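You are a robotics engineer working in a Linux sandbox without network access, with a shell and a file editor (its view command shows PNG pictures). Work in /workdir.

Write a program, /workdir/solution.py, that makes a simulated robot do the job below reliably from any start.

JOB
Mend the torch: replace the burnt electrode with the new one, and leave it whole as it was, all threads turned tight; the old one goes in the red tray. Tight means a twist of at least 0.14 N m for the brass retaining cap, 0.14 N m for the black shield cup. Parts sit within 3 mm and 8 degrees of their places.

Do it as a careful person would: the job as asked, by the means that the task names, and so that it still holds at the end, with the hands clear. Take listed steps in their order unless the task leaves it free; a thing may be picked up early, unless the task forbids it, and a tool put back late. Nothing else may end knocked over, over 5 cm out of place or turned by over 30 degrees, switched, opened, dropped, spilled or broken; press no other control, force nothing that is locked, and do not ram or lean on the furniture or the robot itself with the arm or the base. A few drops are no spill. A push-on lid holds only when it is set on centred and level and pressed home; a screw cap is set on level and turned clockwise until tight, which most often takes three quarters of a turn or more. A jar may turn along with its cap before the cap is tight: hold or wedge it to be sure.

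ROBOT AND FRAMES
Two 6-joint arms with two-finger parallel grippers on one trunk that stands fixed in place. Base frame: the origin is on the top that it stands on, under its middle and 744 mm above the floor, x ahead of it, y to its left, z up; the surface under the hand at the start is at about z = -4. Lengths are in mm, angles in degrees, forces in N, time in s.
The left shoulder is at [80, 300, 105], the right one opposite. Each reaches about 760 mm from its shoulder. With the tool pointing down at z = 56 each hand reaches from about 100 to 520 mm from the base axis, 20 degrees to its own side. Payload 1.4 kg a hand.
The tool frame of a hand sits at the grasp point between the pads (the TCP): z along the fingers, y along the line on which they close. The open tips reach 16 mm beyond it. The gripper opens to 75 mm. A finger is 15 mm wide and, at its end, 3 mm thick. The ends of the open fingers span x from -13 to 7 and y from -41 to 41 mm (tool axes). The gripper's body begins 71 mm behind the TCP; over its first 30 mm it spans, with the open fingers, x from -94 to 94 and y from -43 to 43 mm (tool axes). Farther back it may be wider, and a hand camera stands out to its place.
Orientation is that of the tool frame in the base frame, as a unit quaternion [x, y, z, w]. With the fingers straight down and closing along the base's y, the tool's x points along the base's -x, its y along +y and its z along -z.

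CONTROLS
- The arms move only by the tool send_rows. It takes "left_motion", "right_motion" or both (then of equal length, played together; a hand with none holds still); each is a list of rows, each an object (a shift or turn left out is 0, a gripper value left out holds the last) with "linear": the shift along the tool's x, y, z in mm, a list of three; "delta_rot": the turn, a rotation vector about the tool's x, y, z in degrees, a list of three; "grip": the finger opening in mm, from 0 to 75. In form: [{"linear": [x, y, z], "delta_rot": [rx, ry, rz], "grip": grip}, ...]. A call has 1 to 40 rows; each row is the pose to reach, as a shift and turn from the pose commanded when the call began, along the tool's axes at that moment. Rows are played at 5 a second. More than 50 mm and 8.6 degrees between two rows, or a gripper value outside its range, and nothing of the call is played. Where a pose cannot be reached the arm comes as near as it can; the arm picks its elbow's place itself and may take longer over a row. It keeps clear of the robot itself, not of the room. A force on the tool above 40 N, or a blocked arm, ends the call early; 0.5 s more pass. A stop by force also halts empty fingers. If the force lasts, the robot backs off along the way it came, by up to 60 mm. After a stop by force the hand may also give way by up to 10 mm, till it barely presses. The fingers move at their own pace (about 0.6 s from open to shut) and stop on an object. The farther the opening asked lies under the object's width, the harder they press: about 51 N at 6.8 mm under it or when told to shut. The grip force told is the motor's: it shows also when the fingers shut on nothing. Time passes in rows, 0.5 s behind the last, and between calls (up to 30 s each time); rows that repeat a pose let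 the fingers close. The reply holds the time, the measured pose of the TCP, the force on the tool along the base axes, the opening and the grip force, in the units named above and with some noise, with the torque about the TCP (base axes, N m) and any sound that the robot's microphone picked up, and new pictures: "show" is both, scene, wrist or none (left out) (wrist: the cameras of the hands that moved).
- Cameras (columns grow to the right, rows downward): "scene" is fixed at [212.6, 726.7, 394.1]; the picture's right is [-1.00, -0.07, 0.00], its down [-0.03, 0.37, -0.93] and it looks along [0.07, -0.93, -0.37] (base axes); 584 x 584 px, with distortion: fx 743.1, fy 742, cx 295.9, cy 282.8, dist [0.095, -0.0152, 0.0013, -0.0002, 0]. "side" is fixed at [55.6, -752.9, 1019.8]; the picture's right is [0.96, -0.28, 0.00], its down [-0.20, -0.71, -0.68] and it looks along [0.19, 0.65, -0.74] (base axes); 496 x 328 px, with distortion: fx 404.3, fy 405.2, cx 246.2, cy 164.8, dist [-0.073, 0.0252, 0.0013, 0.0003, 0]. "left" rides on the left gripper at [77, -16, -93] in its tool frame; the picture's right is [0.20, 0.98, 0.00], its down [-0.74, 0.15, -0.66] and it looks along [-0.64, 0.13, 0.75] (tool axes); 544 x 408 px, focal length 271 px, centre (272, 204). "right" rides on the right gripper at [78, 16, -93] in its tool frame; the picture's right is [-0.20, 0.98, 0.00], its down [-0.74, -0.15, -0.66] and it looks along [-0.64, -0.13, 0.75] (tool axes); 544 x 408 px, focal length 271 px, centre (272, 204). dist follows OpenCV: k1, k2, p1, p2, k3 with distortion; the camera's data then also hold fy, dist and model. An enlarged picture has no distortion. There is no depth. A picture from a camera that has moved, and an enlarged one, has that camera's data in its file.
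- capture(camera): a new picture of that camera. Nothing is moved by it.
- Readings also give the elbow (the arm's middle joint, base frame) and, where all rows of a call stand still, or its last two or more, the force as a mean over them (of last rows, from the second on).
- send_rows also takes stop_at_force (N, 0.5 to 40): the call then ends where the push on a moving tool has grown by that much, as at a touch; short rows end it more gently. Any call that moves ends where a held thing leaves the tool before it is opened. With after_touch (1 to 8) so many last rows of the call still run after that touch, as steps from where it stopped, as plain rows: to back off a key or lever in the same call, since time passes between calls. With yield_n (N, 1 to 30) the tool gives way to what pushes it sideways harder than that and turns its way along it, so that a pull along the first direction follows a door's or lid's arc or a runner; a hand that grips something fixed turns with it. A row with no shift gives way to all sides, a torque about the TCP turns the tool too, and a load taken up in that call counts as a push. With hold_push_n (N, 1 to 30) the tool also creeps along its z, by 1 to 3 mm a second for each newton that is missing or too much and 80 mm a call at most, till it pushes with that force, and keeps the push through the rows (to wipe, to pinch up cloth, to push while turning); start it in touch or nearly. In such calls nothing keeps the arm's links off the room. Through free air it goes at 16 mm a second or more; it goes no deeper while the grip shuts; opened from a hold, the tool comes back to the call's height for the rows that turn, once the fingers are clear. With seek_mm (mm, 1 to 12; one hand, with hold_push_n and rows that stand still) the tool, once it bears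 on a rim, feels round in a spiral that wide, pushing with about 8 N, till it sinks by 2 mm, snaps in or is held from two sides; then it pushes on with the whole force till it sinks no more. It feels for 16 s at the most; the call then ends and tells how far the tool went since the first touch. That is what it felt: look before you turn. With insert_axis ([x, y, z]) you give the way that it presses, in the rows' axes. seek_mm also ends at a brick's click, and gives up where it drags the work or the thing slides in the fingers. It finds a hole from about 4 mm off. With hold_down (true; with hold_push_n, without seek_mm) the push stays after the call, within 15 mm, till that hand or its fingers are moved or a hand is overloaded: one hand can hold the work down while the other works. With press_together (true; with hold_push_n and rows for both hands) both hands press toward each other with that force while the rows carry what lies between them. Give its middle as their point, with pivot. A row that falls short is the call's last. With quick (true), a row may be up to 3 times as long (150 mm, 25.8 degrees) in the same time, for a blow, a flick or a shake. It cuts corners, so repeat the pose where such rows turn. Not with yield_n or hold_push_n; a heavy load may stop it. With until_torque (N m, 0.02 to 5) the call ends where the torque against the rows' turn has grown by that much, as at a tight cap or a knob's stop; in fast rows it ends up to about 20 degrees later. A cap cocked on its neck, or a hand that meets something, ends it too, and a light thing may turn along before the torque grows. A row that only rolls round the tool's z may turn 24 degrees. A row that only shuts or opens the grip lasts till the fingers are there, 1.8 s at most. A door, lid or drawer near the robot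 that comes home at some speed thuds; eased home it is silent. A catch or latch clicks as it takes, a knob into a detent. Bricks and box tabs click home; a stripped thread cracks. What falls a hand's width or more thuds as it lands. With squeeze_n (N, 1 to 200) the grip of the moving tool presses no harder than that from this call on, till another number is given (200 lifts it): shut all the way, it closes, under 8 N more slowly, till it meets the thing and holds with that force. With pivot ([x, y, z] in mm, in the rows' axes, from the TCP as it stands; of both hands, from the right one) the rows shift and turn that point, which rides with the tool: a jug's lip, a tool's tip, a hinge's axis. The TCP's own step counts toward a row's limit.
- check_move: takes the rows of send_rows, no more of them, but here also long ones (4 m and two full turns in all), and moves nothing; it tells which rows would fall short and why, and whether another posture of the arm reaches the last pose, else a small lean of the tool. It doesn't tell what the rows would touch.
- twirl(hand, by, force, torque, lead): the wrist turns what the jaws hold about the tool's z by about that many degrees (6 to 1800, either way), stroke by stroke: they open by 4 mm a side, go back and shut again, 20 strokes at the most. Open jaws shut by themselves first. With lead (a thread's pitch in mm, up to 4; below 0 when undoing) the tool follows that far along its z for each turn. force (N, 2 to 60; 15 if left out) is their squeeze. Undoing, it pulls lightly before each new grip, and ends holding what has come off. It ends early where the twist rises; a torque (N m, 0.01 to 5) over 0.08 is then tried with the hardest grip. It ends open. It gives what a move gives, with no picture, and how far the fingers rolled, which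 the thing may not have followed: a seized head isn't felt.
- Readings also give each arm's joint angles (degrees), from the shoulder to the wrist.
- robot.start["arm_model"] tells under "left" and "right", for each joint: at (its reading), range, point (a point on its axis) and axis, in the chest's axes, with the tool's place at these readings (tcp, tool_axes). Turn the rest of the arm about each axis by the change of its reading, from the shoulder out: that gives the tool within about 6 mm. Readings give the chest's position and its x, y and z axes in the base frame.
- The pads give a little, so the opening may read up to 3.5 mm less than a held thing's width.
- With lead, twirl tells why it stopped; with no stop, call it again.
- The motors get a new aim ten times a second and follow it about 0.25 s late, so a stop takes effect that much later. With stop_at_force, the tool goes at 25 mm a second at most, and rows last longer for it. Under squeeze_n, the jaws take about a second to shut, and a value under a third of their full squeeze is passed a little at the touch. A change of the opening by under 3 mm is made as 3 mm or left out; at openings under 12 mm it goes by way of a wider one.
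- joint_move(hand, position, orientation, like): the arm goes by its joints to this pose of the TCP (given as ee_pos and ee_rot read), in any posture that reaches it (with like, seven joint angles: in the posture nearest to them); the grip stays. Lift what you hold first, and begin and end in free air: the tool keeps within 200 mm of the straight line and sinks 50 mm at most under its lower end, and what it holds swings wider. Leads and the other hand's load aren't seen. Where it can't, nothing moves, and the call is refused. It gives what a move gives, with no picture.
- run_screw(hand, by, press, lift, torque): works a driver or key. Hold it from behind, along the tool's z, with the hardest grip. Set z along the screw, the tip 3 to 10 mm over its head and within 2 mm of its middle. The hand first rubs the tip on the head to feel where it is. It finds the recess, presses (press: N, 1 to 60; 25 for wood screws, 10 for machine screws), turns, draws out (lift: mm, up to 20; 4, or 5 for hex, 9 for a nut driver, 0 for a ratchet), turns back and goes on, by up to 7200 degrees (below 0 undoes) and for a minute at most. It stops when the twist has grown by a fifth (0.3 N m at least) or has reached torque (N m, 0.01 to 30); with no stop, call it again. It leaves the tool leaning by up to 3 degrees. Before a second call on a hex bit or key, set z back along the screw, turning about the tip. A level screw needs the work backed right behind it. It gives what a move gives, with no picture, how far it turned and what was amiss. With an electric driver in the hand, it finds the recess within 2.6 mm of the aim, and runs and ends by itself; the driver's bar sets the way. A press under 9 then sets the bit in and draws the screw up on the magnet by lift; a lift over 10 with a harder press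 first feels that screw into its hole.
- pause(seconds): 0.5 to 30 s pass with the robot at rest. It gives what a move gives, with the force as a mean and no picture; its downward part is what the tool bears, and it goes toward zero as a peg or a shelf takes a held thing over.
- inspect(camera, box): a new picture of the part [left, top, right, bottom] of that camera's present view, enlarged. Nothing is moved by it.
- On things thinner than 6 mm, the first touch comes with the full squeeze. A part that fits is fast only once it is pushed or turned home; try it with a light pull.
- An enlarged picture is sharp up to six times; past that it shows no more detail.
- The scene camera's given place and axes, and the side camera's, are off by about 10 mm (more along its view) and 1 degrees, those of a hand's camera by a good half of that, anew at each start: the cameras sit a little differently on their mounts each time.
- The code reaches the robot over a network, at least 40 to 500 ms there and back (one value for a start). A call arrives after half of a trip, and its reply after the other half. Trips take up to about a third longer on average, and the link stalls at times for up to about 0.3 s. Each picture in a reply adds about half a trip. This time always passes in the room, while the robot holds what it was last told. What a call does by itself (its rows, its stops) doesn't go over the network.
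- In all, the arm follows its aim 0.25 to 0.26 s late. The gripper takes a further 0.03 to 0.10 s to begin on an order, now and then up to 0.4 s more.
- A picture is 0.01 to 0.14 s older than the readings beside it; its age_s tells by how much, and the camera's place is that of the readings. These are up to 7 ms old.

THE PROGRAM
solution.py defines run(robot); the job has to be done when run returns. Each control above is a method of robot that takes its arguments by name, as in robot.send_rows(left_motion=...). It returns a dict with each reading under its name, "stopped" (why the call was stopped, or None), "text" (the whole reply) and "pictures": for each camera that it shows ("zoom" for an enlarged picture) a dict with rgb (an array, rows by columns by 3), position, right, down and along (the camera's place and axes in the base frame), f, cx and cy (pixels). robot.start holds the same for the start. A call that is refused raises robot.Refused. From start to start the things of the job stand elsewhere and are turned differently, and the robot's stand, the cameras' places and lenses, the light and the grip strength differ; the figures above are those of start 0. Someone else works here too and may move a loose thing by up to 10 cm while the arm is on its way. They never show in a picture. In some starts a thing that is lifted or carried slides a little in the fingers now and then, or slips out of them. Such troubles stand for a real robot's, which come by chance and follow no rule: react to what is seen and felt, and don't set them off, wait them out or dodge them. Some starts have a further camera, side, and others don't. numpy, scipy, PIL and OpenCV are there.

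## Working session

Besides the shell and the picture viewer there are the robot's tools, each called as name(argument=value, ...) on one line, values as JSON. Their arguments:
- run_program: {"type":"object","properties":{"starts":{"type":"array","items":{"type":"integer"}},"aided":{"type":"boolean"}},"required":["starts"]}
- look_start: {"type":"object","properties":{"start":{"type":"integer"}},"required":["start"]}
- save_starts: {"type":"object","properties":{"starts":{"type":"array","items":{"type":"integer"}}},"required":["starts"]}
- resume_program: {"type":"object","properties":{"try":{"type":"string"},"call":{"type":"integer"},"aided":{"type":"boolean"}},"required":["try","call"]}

Start 0 reads:
clock: 0.0
left_ee_pos: [399.4, 297.4, 112.3]
left_ee_rot: [0.0, 1.0, -0.002, 0.004]
left_ft_force: [-0.8, 0.2, 0.5]
left_wrist_torque: [-0.02, 0.02, 0.02]
left_gripper_width: 75.0
left_grip_force: 0.0
left_joint angles: [0.3, 24.5, 0.0, 77.6, 77.4, 89.8, 0.3]
left_elbow: [188.9, 299.0, 345.0]
right_ee_pos: [399.5, -297.9, 130.5]
right_ee_rot: [0.002, 1.0, 0.003, 0.004]
right_ft_force: [0.9, -0.1, -1.5]
right_wrist_torque: [0.02, -0.01, 0.01]
right_gripper_width: 75.0
right_grip_force: 0.0
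right_joint angles: [0.2, 24.8, 0.0, 72.9, 81.8, 89.7, 0.4]
right_elbow: [191.0, -300.0, 344.8]
chest position: [0.1, 0.0, 105.1]
chest axes: [[1.0, 0.0, 0.0], [0.0, 1.0, 0.0], [0.0, 0.0, 1.0]]
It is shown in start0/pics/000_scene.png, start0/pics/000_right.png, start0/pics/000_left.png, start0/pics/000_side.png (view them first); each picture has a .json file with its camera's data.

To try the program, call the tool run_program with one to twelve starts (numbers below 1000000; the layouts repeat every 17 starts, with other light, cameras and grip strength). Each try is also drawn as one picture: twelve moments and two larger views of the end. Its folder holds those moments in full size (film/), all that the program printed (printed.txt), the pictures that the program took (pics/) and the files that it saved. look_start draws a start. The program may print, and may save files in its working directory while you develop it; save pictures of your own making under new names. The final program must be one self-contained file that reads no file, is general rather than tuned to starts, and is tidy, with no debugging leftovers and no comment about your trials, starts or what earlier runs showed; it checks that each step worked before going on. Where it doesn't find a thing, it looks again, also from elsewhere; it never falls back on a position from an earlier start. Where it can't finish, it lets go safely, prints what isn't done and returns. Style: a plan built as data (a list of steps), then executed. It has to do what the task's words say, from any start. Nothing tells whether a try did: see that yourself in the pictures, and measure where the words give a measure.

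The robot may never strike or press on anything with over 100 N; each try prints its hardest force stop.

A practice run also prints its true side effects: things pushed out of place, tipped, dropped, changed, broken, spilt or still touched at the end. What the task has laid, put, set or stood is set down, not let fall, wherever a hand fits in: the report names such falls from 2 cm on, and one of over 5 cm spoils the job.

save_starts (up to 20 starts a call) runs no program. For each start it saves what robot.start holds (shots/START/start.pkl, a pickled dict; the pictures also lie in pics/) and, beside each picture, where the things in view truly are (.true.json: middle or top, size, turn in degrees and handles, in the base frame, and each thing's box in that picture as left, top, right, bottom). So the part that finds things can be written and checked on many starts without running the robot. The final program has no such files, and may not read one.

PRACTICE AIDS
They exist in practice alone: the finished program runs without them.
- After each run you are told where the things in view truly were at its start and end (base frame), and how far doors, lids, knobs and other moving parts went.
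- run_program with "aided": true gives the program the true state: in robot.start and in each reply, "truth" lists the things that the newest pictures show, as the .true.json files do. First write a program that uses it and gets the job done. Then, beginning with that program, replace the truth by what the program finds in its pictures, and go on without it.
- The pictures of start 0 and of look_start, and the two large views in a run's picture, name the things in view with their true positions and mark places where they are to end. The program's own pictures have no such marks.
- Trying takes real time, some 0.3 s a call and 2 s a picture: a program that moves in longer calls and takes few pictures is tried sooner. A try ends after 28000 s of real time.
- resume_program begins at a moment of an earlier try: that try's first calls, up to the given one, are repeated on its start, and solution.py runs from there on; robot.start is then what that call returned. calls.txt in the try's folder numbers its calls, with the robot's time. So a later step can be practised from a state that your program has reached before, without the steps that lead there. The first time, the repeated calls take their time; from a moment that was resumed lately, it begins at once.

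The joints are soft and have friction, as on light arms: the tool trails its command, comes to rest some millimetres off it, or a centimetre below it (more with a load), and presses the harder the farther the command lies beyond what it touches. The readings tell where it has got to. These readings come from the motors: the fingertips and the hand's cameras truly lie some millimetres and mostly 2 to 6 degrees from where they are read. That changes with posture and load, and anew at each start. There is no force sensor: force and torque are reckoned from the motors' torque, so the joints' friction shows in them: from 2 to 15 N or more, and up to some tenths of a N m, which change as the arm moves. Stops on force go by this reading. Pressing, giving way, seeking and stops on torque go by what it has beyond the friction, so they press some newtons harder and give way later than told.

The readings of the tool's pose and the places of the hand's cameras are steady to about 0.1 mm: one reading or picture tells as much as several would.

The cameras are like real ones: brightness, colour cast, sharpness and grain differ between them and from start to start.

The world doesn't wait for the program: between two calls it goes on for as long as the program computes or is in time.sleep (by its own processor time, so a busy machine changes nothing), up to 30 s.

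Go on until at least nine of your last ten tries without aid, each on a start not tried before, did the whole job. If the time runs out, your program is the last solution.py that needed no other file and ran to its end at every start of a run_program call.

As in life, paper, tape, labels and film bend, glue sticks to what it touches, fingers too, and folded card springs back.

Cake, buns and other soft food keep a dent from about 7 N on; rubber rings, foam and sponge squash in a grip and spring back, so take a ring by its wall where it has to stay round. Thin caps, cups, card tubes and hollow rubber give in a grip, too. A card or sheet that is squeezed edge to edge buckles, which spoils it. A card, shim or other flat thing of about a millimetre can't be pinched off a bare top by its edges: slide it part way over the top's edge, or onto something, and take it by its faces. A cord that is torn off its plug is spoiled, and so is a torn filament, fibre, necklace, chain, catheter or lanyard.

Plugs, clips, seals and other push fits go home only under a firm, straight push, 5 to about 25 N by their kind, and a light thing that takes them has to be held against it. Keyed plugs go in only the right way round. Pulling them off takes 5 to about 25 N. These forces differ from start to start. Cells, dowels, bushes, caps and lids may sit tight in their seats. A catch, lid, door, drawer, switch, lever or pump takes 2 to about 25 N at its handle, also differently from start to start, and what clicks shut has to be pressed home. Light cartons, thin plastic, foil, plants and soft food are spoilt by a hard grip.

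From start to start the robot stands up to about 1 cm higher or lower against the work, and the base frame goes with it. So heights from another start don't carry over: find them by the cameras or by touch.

```bash
cd /workdir; ls -laR . | head -50; for f in start0/pics/*.json; do echo $f; cat $f; echo; done; nproc; free -g; python3 -V
```

```text
.:
total 16
drwxr-xr-x  4 agent agent 4096 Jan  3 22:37 .
drwxr-xr-x 22 root  root  4096 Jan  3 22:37 ..
drwxr-xr-x  2 agent agent 4096 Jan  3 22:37 pics
drwxr-xr-x  3 agent agent 4096 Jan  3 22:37 start0

./pics:
total 8
drwxr-xr-x 2 agent agent 4096 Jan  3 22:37 .
drwxr-xr-x 4 agent agent 4096 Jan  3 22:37 ..

./start0:
total 12
drwxr-xr-x 3 agent agent 4096 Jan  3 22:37 .
drwxr-xr-x 4 agent agent 4096 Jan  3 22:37 ..
drwxr-xr-x 2 agent agent 4096 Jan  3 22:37 pics

./start0/pics:
total 1336
drwxr-xr-x 2 agent agent   4096 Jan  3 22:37 .
drwxr-xr-x 3 agent agent   4096 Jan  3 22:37 ..
-rw-r--r-- 1 agent agent    195 Jan  1  1970 000_left.json
-rw-r--r-- 1 agent agent 356971 Jan  1  1970 000_left.png
-rw-r--r-- 1 agent agent    194 Jan  1  1970 000_right.json
-rw-r--r-- 1 agent agent 295705 Jan  1  1970 000_right.png
-rw-r--r-- 1 agent agent    274 Jan  1  1970 000_scene.json
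-rw-r--r-- 1 agent agent 425311 Jan  1  1970 000_scene.png
-rw-r--r-- 1 agent agent    272 Jan  1  1970 000_side.json
-rw-r--r-- 1 agent agent 256077 Jan  1  1970 000_side.png
start0/pics/000_left.json
{"position": [321.4, 281.6, 204.5], "right": [-0.2052, 0.9787, -0.0037], "down": [0.7325, 0.156, 0.6626], "along": [0.6491, 0.1333, -0.7489], "f": 271.2, "cx": 272.0, "cy": 204.0, "age_s": 0.037}
start0/pics/000_right.json
{"position": [322.2, -281.8, 223.3], "right": [0.2037, 0.979, 0.007], "down": [0.733, -0.1573, 0.6617], "along": [0.6489, -0.1297, -0.7498], "f": 271.2, "cx": 272.0, "cy": 204.0, "age_s": 0.055}
start0/pics/000_scene.json
{"position": [212.6, 726.7, 394.1], "right": [-0.9974, -0.0717, 0.0], "down": [-0.0265, 0.3689, -0.9291], "along": [0.0666, -0.9267, -0.3698], "f": 743.1, "cx": 295.9, "cy": 282.8, "fy": 742.0, "dist": [0.095, -0.0152, 0.0013, -0.0002, 0], "model": "radial", "age_s": 0.027}
start0/pics/000_side.json
{"position": [55.6, -752.9, 1019.8], "right": [0.9609, -0.2769, 0.0], "down": [-0.2036, -0.7063, -0.678], "along": [0.1878, 0.6515, -0.7351], "f": 404.3, "cx": 246.2, "cy": 164.8, "fy": 405.2, "dist": [-0.073, 0.0252, 0.0013, 0.0003, 0], "model": "radial", "age_s": 0.046}
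2
               total        used        free      shared  buff/cache   available
Mem:               3           0           3           0           0           3
Swap:              0           0           0
Python 3.13.15
```

View /workdir/start0/pics/000_scene.png

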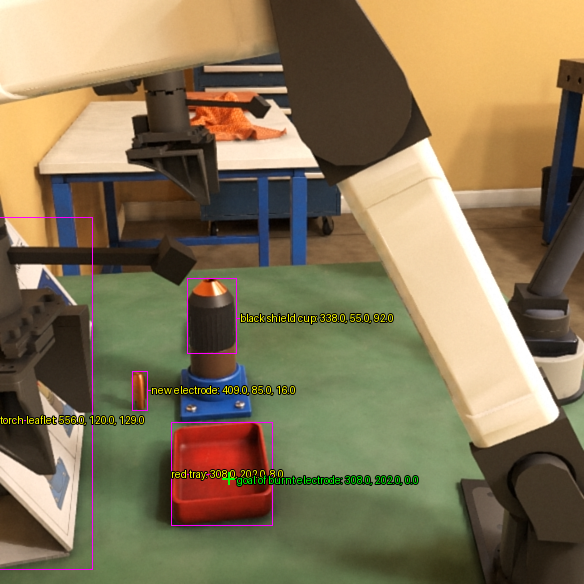

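View /workdir/start0/pics/000_right.png

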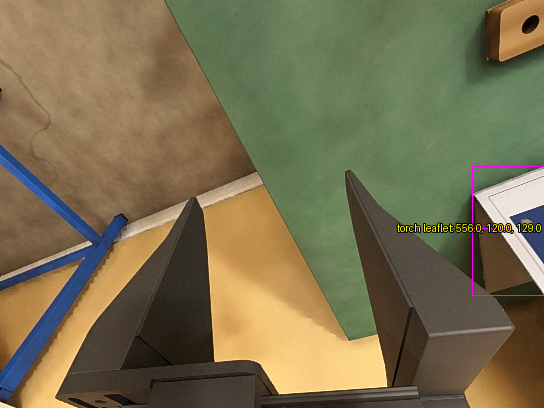

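View /workdir/start0/pics/000_left.png

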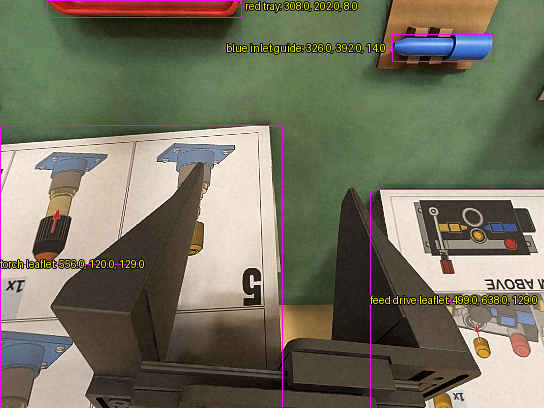

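View /workdir/start0/pics/000_side.png

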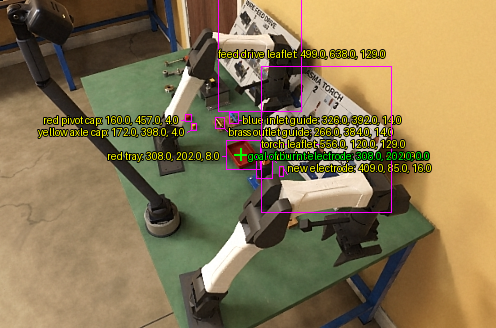

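save_starts(starts=[0,1,2,3,4,5,6,7,8,9,10,11,12,13,14,15,16])

```text
shots/0: start.pkl, pics/000_scene.true.json, pics/000_right.true.json, pics/000_left.true.json, pics/000_side.true.json
shots/1: start.pkl, pics/000_scene.true.json, pics/000_right.true.json, pics/000_left.true.json, pics/000_side.true.json
shots/2: start.pkl, pics/000_scene.true.json, pics/000_right.true.json, pics/000_left.true.json, pics/000_side.true.json
shots/3: start.pkl, pics/000_scene.true.json, pics/000_right.true.json, pics/000_left.true.json, pics/000_side.true.json
shots/4: start.pkl, pics/000_scene.true.json, pics/000_right.true.json, pics/000_left.true.json, pics/000_side.true.json
shots/5: start.pkl, pics/000_scene.true.json, pics/000_right.true.json, pics/000_left.true.json, pics/000_side.true.json
shots/6: start.pkl, pics/000_scene.true.json, pics/000_right.true.json, pics/000_left.true.json, pics/000_side.true.json
shots/7: start.pkl, pics/000_scene.true.json, pics/000_right.true.json, pics/000_left.true.json, pics/000_side.true.json
shots/8: start.pkl, pics/000_scene.true.json, pics/000_right.true.json, pics/000_left.true.json, pics/000_side.true.json
shots/9: start.pkl, pics/000_scene.true.json, pics/000_right.true.json, pics/000_left.true.json, pics/000_side.true.json
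shots/10: start.pkl, pics/000_scene.true.json, pics/000_right.true.json, pics/000_left.true.json, pics/000_side.true.json
shots/11: start.pkl, pics/000_scene.true.json, pics/000_right.true.json, pics/000_left.true.json, pics/000_side.true.json
shots/12: start.pkl, pics/000_scene.true.json, pics/000_right.true.json, pics/000_left.true.json, pics/000_side.true.json
shots/13: start.pkl, pics/000_scene.true.json, pics/000_right.true.json, pics/000_left.true.json, pics/000_side.true.json
shots/14: start.pkl, pics/000_scene.true.json, pics/000_right.true.json, pics/000_left.true.json, pics/000_side.true.json
shots/15: start.pkl, pics/000_scene.true.json, pics/000_right.true.json, pics/000_left.true.json, pics/000_side.true.json
shots/16: start.pkl, pics/000_scene.true.json, pics/000_right.true.json, pics/000_left.true.json, pics/000_side.true.json
```

```bash
cd /workdir; ls shots/0 shots/0/pics; for f in shots/0/pics/*.true.json; do echo $f; cat $f; echo; done; python3 -c "
import pickle
d=pickle.load(open('shots/0/start.pkl','rb'))
for k,v in d.items():
    if k=='pictures':
        for c,p in v.items(): print(c,{a:(b.shape if a=='rgb' else b) for a,b in p.items()})
    else: print(k,v)
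"
```

```text
shots/0:
pics
start.pkl

shots/0/pics:
000_left.json
000_left.png
000_left.true.json
000_right.json
000_right.png
000_right.true.json
000_scene.json
000_scene.png
000_scene.true.json
000_side.json
000_side.png
000_side.true.json
shots/0/pics/000_left.true.json
{"time_s": 0.0, "things": [{"name": "new electrode", "centre": [409.0, 85.0, 16.0], "size": [13.0, 13.0, 40.0], "yaw": -2.0, "tilt": 0, "foot_top_z": [-4.0, 36.0]}, {"name": "black shield cup", "centre": [338.0, 55.0, 92.0], "size": [48.0, 48.0, 68.0], "yaw": -79.0, "tilt": 0, "foot_top_z": [58.0, 126.0]}, {"name": "red tray", "top": [308.0, 202.0, 0.0], "size": [100.0, 70.0], "yaw": -79.0}, {"name": "blue inlet guide", "centre": [326.0, 392.0, 14.0], "size": [15.0, 15.0, 60.0], "yaw": -168.0, "tilt": 90, "foot_top_z": [6.0, 21.0], "box": [392, 34, 493, 61]}, {"name": "red tray", "centre": [308.0, 202.0, 8.0], "size": [110.0, 80.0, 24.0], "yaw": -79.0, "tilt": 0, "foot_top_z": [-4.0, 20.0], "box": [47, 0, 241, 17]}, {"name": "brass outlet guide", "centre": [266.0, 384.0, 14.0], "size": [15.0, 15.0, 60.0], "yaw": 12.0, "tilt": 90, "foot_top_z": [6.0, 21.0]}, {"name": "torch leaflet", "centre": [556.0, 120.0, 129.0], "size": [420.0, 193.0, 265.0], "yaw": -74.0, "tilt": 0, "foot_top_z": [-4.0, 261.0], "box": [0, 125, 282, 408]}, {"name": "yellow axle cap", "centre": [172.0, 398.0, 4.0], "size": [18.0, 18.0, 16.0], "yaw": 101.0, "tilt": 0, "foot_top_z": [-4.0, 12.0]}, {"name": "red pivot cap", "centre": [160.0, 457.0, 4.0], "size": [22.0, 22.0, 16.0], "yaw": 101.0, "tilt": 0, "foot_top_z": [-4.0, 12.0]}, {"name": "feed drive leaflet", "centre": [499.0, 638.0, 129.0], "size": [420.0, 193.0, 265.0], "yaw": -79.0, "tilt": 0, "foot_top_z": [-4.0, 261.0], "box": [370, 189, 544, 408]}]}
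shots/0/pics/000_right.true.json
{"time_s": 0.0, "things": [{"name": "new electrode", "centre": [409.0, 85.0, 16.0], "size": [13.0, 13.0, 40.0], "yaw": -2.0, "tilt": 0, "foot_top_z": [-4.0, 36.0]}, {"name": "black shield cup", "centre": [338.0, 55.0, 92.0], "size": [48.0, 48.0, 68.0], "yaw": -79.0, "tilt": 0, "foot_top_z": [58.0, 126.0]}, {"name": "red tray", "top": [308.0, 202.0, 0.0], "size": [100.0, 70.0], "yaw": -79.0}, {"name": "blue inlet guide", "centre": [326.0, 392.0, 14.0], "size": [15.0, 15.0, 60.0], "yaw": -168.0, "tilt": 90, "foot_top_z": [6.0, 21.0]}, {"name": "red tray", "centre": [308.0, 202.0, 8.0], "size": [110.0, 80.0, 24.0], "yaw": -79.0, "tilt": 0, "foot_top_z": [-4.0, 20.0]}, {"name": "brass outlet guide", "centre": [266.0, 384.0, 14.0], "size": [15.0, 15.0, 60.0], "yaw": 12.0, "tilt": 90, "foot_top_z": [6.0, 21.0]}, {"name": "torch leaflet", "centre": [556.0, 120.0, 129.0], "size": [420.0, 193.0, 265.0], "yaw": -74.0, "tilt": 0, "foot_top_z": [-4.0, 261.0], "box": [472, 166, 544, 295]}, {"name": "yellow axle cap", "centre": [172.0, 398.0, 4.0], "size": [18.0, 18.0, 16.0], "yaw": 101.0, "tilt": 0, "foot_top_z": [-4.0, 12.0]}, {"name": "red pivot cap", "centre": [160.0, 457.0, 4.0], "size": [22.0, 22.0, 16.0], "yaw": 101.0, "tilt": 0, "foot_top_z": [-4.0, 12.0]}, {"name": "feed drive leaflet", "centre": [499.0, 638.0, 129.0], "size": [420.0, 193.0, 265.0], "yaw": -79.0, "tilt": 0, "foot_top_z": [-4.0, 261.0]}]}
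shots/0/pics/000_scene.true.json
{"time_s": 0.0, "things": [{"name": "new electrode", "centre": [409.0, 85.0, 16.0], "size": [13.0, 13.0, 40.0], "yaw": -2.0, "tilt": 0, "foot_top_z": [-4.0, 36.0], "box": [132, 371, 147, 410]}, {"name": "black shield cup", "centre": [338.0, 55.0, 92.0], "size": [48.0, 48.0, 68.0], "yaw": -79.0, "tilt": 0, "foot_top_z": [58.0, 126.0], "box": [187, 278, 236, 353]}, {"name": "red tray", "top": [308.0, 202.0, 0.0], "size": [100.0, 70.0], "yaw": -79.0}, {"name": "blue inlet guide", "centre": [326.0, 392.0, 14.0], "size": [15.0, 15.0, 60.0], "yaw": -168.0, "tilt": 90, "foot_top_z": [6.0, 21.0]}, {"name": "red tray", "centre": [308.0, 202.0, 8.0], "size": [110.0, 80.0, 24.0], "yaw": -79.0, "tilt": 0, "foot_top_z": [-4.0, 20.0], "box": [171, 422, 272, 525]}, {"name": "brass outlet guide", "centre": [266.0, 384.0, 14.0], "size": [15.0, 15.0, 60.0], "yaw": 12.0, "tilt": 90, "foot_top_z": [6.0, 21.0]}, {"name": "torch leaflet", "centre": [556.0, 120.0, 129.0], "size": [420.0, 193.0, 265.0], "yaw": -74.0, "tilt": 0, "foot_top_z": [-4.0, 261.0], "box": [-11, 217, 92, 569]}, {"name": "yellow axle cap", "centre": [172.0, 398.0, 4.0], "size": [18.0, 18.0, 16.0], "yaw": 101.0, "tilt": 0, "foot_top_z": [-4.0, 12.0]}, {"name": "red pivot cap", "centre": [160.0, 457.0, 4.0], "size": [22.0, 22.0, 16.0], "yaw": 101.0, "tilt": 0, "foot_top_z": [-4.0, 12.0]}, {"name": "feed drive leaflet", "centre": [499.0, 638.0, 129.0], "size": [420.0, 193.0, 265.0], "yaw": -79.0, "tilt": 0, "foot_top_z": [-4.0, 261.0]}]}
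shots/0/pics/000_side.true.json
{"time_s": 0.0, "things": [{"name": "new electrode", "centre": [409.0, 85.0, 16.0], "size": [13.0, 13.0, 40.0], "yaw": -2.0, "tilt": 0, "foot_top_z": [-4.0, 36.0], "box": [279, 166, 283, 176]}, {"name": "black shield cup", "centre": [338.0, 55.0, 92.0], "size": [48.0, 48.0, 68.0], "yaw": -79.0, "tilt": 0, "foot_top_z": [58.0, 126.0], "box": [256, 156, 272, 178]}, {"name": "red tray", "top": [308.0, 202.0, 0.0], "size": [100.0, 70.0], "yaw": -79.0}, {"name": "blue inlet guide", "centre": [326.0, 392.0, 14.0], "size": [15.0, 15.0, 60.0], "yaw": -168.0, "tilt": 90, "foot_top_z": [6.0, 21.0], "box": [229, 112, 238, 123]}, {"name": "red tray", "centre": [308.0, 202.0, 8.0], "size": [110.0, 80.0, 24.0], "yaw": -79.0, "tilt": 0, "foot_top_z": [-4.0, 20.0], "box": [226, 140, 260, 169]}, {"name": "brass outlet guide", "centre": [266.0, 384.0, 14.0], "size": [15.0, 15.0, 60.0], "yaw": 12.0, "tilt": 90, "foot_top_z": [6.0, 21.0], "box": [215, 117, 224, 128]}, {"name": "torch leaflet", "centre": [556.0, 120.0, 129.0], "size": [420.0, 193.0, 265.0], "yaw": -74.0, "tilt": 0, "foot_top_z": [-4.0, 261.0], "box": [261, 66, 391, 212]}, {"name": "yellow axle cap", "centre": [172.0, 398.0, 4.0], "size": [18.0, 18.0, 16.0], "yaw": 101.0, "tilt": 0, "foot_top_z": [-4.0, 12.0], "box": [191, 123, 196, 130]}, {"name": "red pivot cap", "centre": [160.0, 457.0, 4.0], "size": [22.0, 22.0, 16.0], "yaw": 101.0, "tilt": 0, "foot_top_z": [-4.0, 12.0], "box": [185, 114, 191, 121]}, {"name": "feed drive leaflet", "centre": [499.0, 638.0, 129.0], "size": [420.0, 193.0, 265.0], "yaw": -79.0, "tilt": 0, "foot_top_z": [-4.0, 261.0], "box": [218, -3, 301, 111]}]}
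stopped None
text clock: 0.0
left_ee_pos: [399.4, 297.4, 112.3]
left_ee_rot: [0.0, 1.0, -0.002, 0.004]
left_ft_force: [-0.8, 0.2, 0.5]
left_wrist_torque: [-0.02, 0.02, 0.02]
left_gripper_width: 75.0
left_grip_force: 0.0
left_joint angles: [0.3, 24.5, 0.0, 77.6, 77.4, 89.8, 0.3]
left_elbow: [188.9, 299.0, 345.0]
right_ee_pos: [399.5, -297.9, 130.5]
right_ee_rot: [0.002, 1.0, 0.003, 0.004]
right_ft_force: [0.9, -0.1, -1.5]
right_wrist_torque: [0.02, -0.01, 0.01]
right_gripper_width: 75.0
right_grip_force: 0.0
right_joint angles: [0.2, 24.8, 0.0, 72.9, 81.8, 89.7, 0.4]
right_elbow: [191.0, -300.0, 344.8]
chest position: [0.1, 0.0, 105.1]
chest axes: [[1.0, 0.0, 0.0], [0.0, 1.0, 0.0], [0.0, 0.0, 1.0]]
clock 0.0
left_ee_pos [399.4, 297.4, 112.3]
left_ee_rot [0.0, 1.0, -0.002, 0.004]
left_ft_force [-0.8, 0.2, 0.5]
left_wrist_torque [-0.02, 0.02, 0.02]
left_gripper_width 75.0
left_grip_force 0.0
left_joint angles [0.3, 24.5, 0.0, 77.6, 77.4, 89.8, 0.3]
left_elbow [188.9, 299.0, 345.0]
right_ee_pos [399.5, -297.9, 130.5]
right_ee_rot [0.002, 1.0, 0.003, 0.004]
right_ft_force [0.9, -0.1, -1.5]
right_wrist_torque [0.02, -0.01, 0.01]
right_gripper_width 75.0
right_grip_force 0.0
right_joint angles [0.2, 24.8, 0.0, 72.9, 81.8, 89.7, 0.4]
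right_elbow [191.0, -300.0, 344.8]
chest position [0.1, 0.0, 105.1]
chest axes [[1.0, 0.0, 0.0], [0.0, 1.0, 0.0], [0.0, 0.0, 1.0]]
scene {'position': array([212.6, 726.7, 394.1]), 'right': array([-0.9974, -0.0717,  0.    ]), 'down': array([-0.0265,  0.3689, -0.9291]), 'along': array([ 0.0666, -0.9267, -0.3698]), 'f': 743.1, 'cx': 295.9, 'cy': 282.8, 'fy': 742.0, 'dist': array([ 0.095 , -0.0152,  0.0013, -0.0002,  0.    ]), 'model': 'radial', 'age_s': 0.027, 'rgb': (584, 584, 3)}
right {'position': array([ 322.2, -281.8,  223.3]), 'right': array([0.2037, 0.979 , 0.007 ]), 'down': array([ 0.733 , -0.1573,  0.6617]), 'along': array([ 0.6489, -0.1297, -0.7498]), 'f': 271.2, 'cx': 272.0, 'cy': 204.0, 'age_s': 0.055, 'rgb': (408, 544, 3)}
left {'position': array([321.4, 281.6, 204.5]), 'right': array([-0.2052,  0.9787, -0.0037]), 'down': array([0.7325, 0.156 , 0.6626]), 'along': array([ 0.6491,  0.1333, -0.7489]), 'f': 271.2, 'cx': 272.0, 'cy': 204.0, 'age_s': 0.037, 'rgb': (408, 544, 3)}
side {'position': array([  55.6, -752.9, 1019.8]), 'right': array([ 0.9609, -0.2769,  0.    ]), 'down': array([-0.2036, -0.7063, -0.678 ]), 'along': array([ 0.1878,  0.6515, -0.7351]), 'f': 404.3, 'cx': 246.2, 'cy': 164.8, 'fy': 405.2, 'dist': array([-0.073 ,  0.0252,  0.0013,  0.0003,  0.    ]), 'model': 'radial', 'age_s': 0.046, 'rgb': (328, 496, 3)}
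arm_model {'left': {'at': [0.31, 24.46, 0.01, 77.62, 77.45, 89.85, 0.34], 'range': [[-148.0, 173.0], [-88.0, 118.0], [0.0, 0.0], [2.0, 175.0], [-88.0, 88.0], [2.0, 178.0], [-118.0, 118.0]], 'point': [[60.0, 300.0, -40.9], [80.0, 299.9, 0.0], [80.0, 299.9, 0.0], [189.3, 299.3, 240.3], [441.5, 297.9, 247.7], [481.6, 297.7, 174.1], [442.4, 297.8, 138.4]], 'axis': [[0.0, 0.0, -1.0], [0.0054, 1.0, 0.0], [0.0, 0.0, 0.0], [0.0054, 1.0, 0.0], [0.0054, 1.0, 0.0], [1.0, -0.0054, 0.0082], [-0.0082, 0.0027, 1.0]], 'slides': [False, False, False, False, False, False, False], 'tcp': [399.4, 297.5, 7.1], 'tool_axes': [[-1.0, -0.0006, -0.0082], [-0.0006, 1.0, -0.0028], [0.0082, -0.0027, -1.0]]}, 'right': {'at': [0.2, 24.8, 0.0, 72.92, 81.85, 89.74, 0.35], 'range': [[-148.0, 173.0], [-88.0, 118.0], [0.0, 0.0], [2.0, 175.0], [-88.0, 88.0], [2.0, 178.0], [-118.0, 118.0]], 'point': [[60.0, -300.0, -40.9], [80.0, -299.9, 0.0], [80.0, -299.9, 0.0], [190.7, -299.5, 239.7], [441.6, -298.7, 266.2], [481.6, -298.5, 192.5], [442.4, -298.5, 156.9]], 'axis': [[0.0, 0.0, 1.0], [-0.0035, 1.0, 0.0], [0.0, 0.0, 0.0], [-0.0035, 1.0, 0.0], [-0.0035, 1.0, 0.0], [-1.0, -0.0035, -0.0076], [0.0075, 0.0045, -1.0]], 'slides': [False, False, False, False, False, False, False], 'tcp': [399.4, -297.8, 25.6], 'tool_axes': [[-1.0, 0.0027, -0.0075], [0.0027, 1.0, 0.0045], [0.0075, 0.0045, -1.0]]}}
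```

```bash
cd /workdir; mkdir -p v; cat > mont.py <<'E'
import sys
from PIL import Image, ImageDraw
def mont(files,out,cols=4,scale=1,labels=None):
    ims=[Image.open(f).convert('RGB') if isinstance(f,str) else Image.fromarray(f) for f in files]
    w=int(max(i.width for i in ims)*scale);h=int(max(i.height for i in ims)*scale)
    rows=(len(ims)+cols-1)//cols
    M=Image.new('RGB',(w*cols,h*rows))
    for k,i in enumerate(ims):
        i=i.resize((int(i.width*scale),int(i.height*scale)),Image.LANCZOS)
        l=labels[k] if labels else (files[k][-40:] if isinstance(files[k],str) else str(k))
        ImageDraw.Draw(i).text((2,2),l,fill=(255,255,0))
        M.paste(i,((k%cols)*w,(k//cols)*h))
    M.save(out)
if __name__=='__main__':
    mont(sys.argv[4:],sys.argv[1],int(sys.argv[2]),float(sys.argv[3]))
E
python3 mont.py v/a.png 3 1 shots/{0..8}/pics/000_scene.png;python3 mont.py v/b.png 3 1 shots/{9..16}/pics/000_scene.png; python3 mont.py v/c.png 4 1 shots/{0..15}/pics/000_side.png; pip list 2>/dev/null
```

```text
(no output)
```

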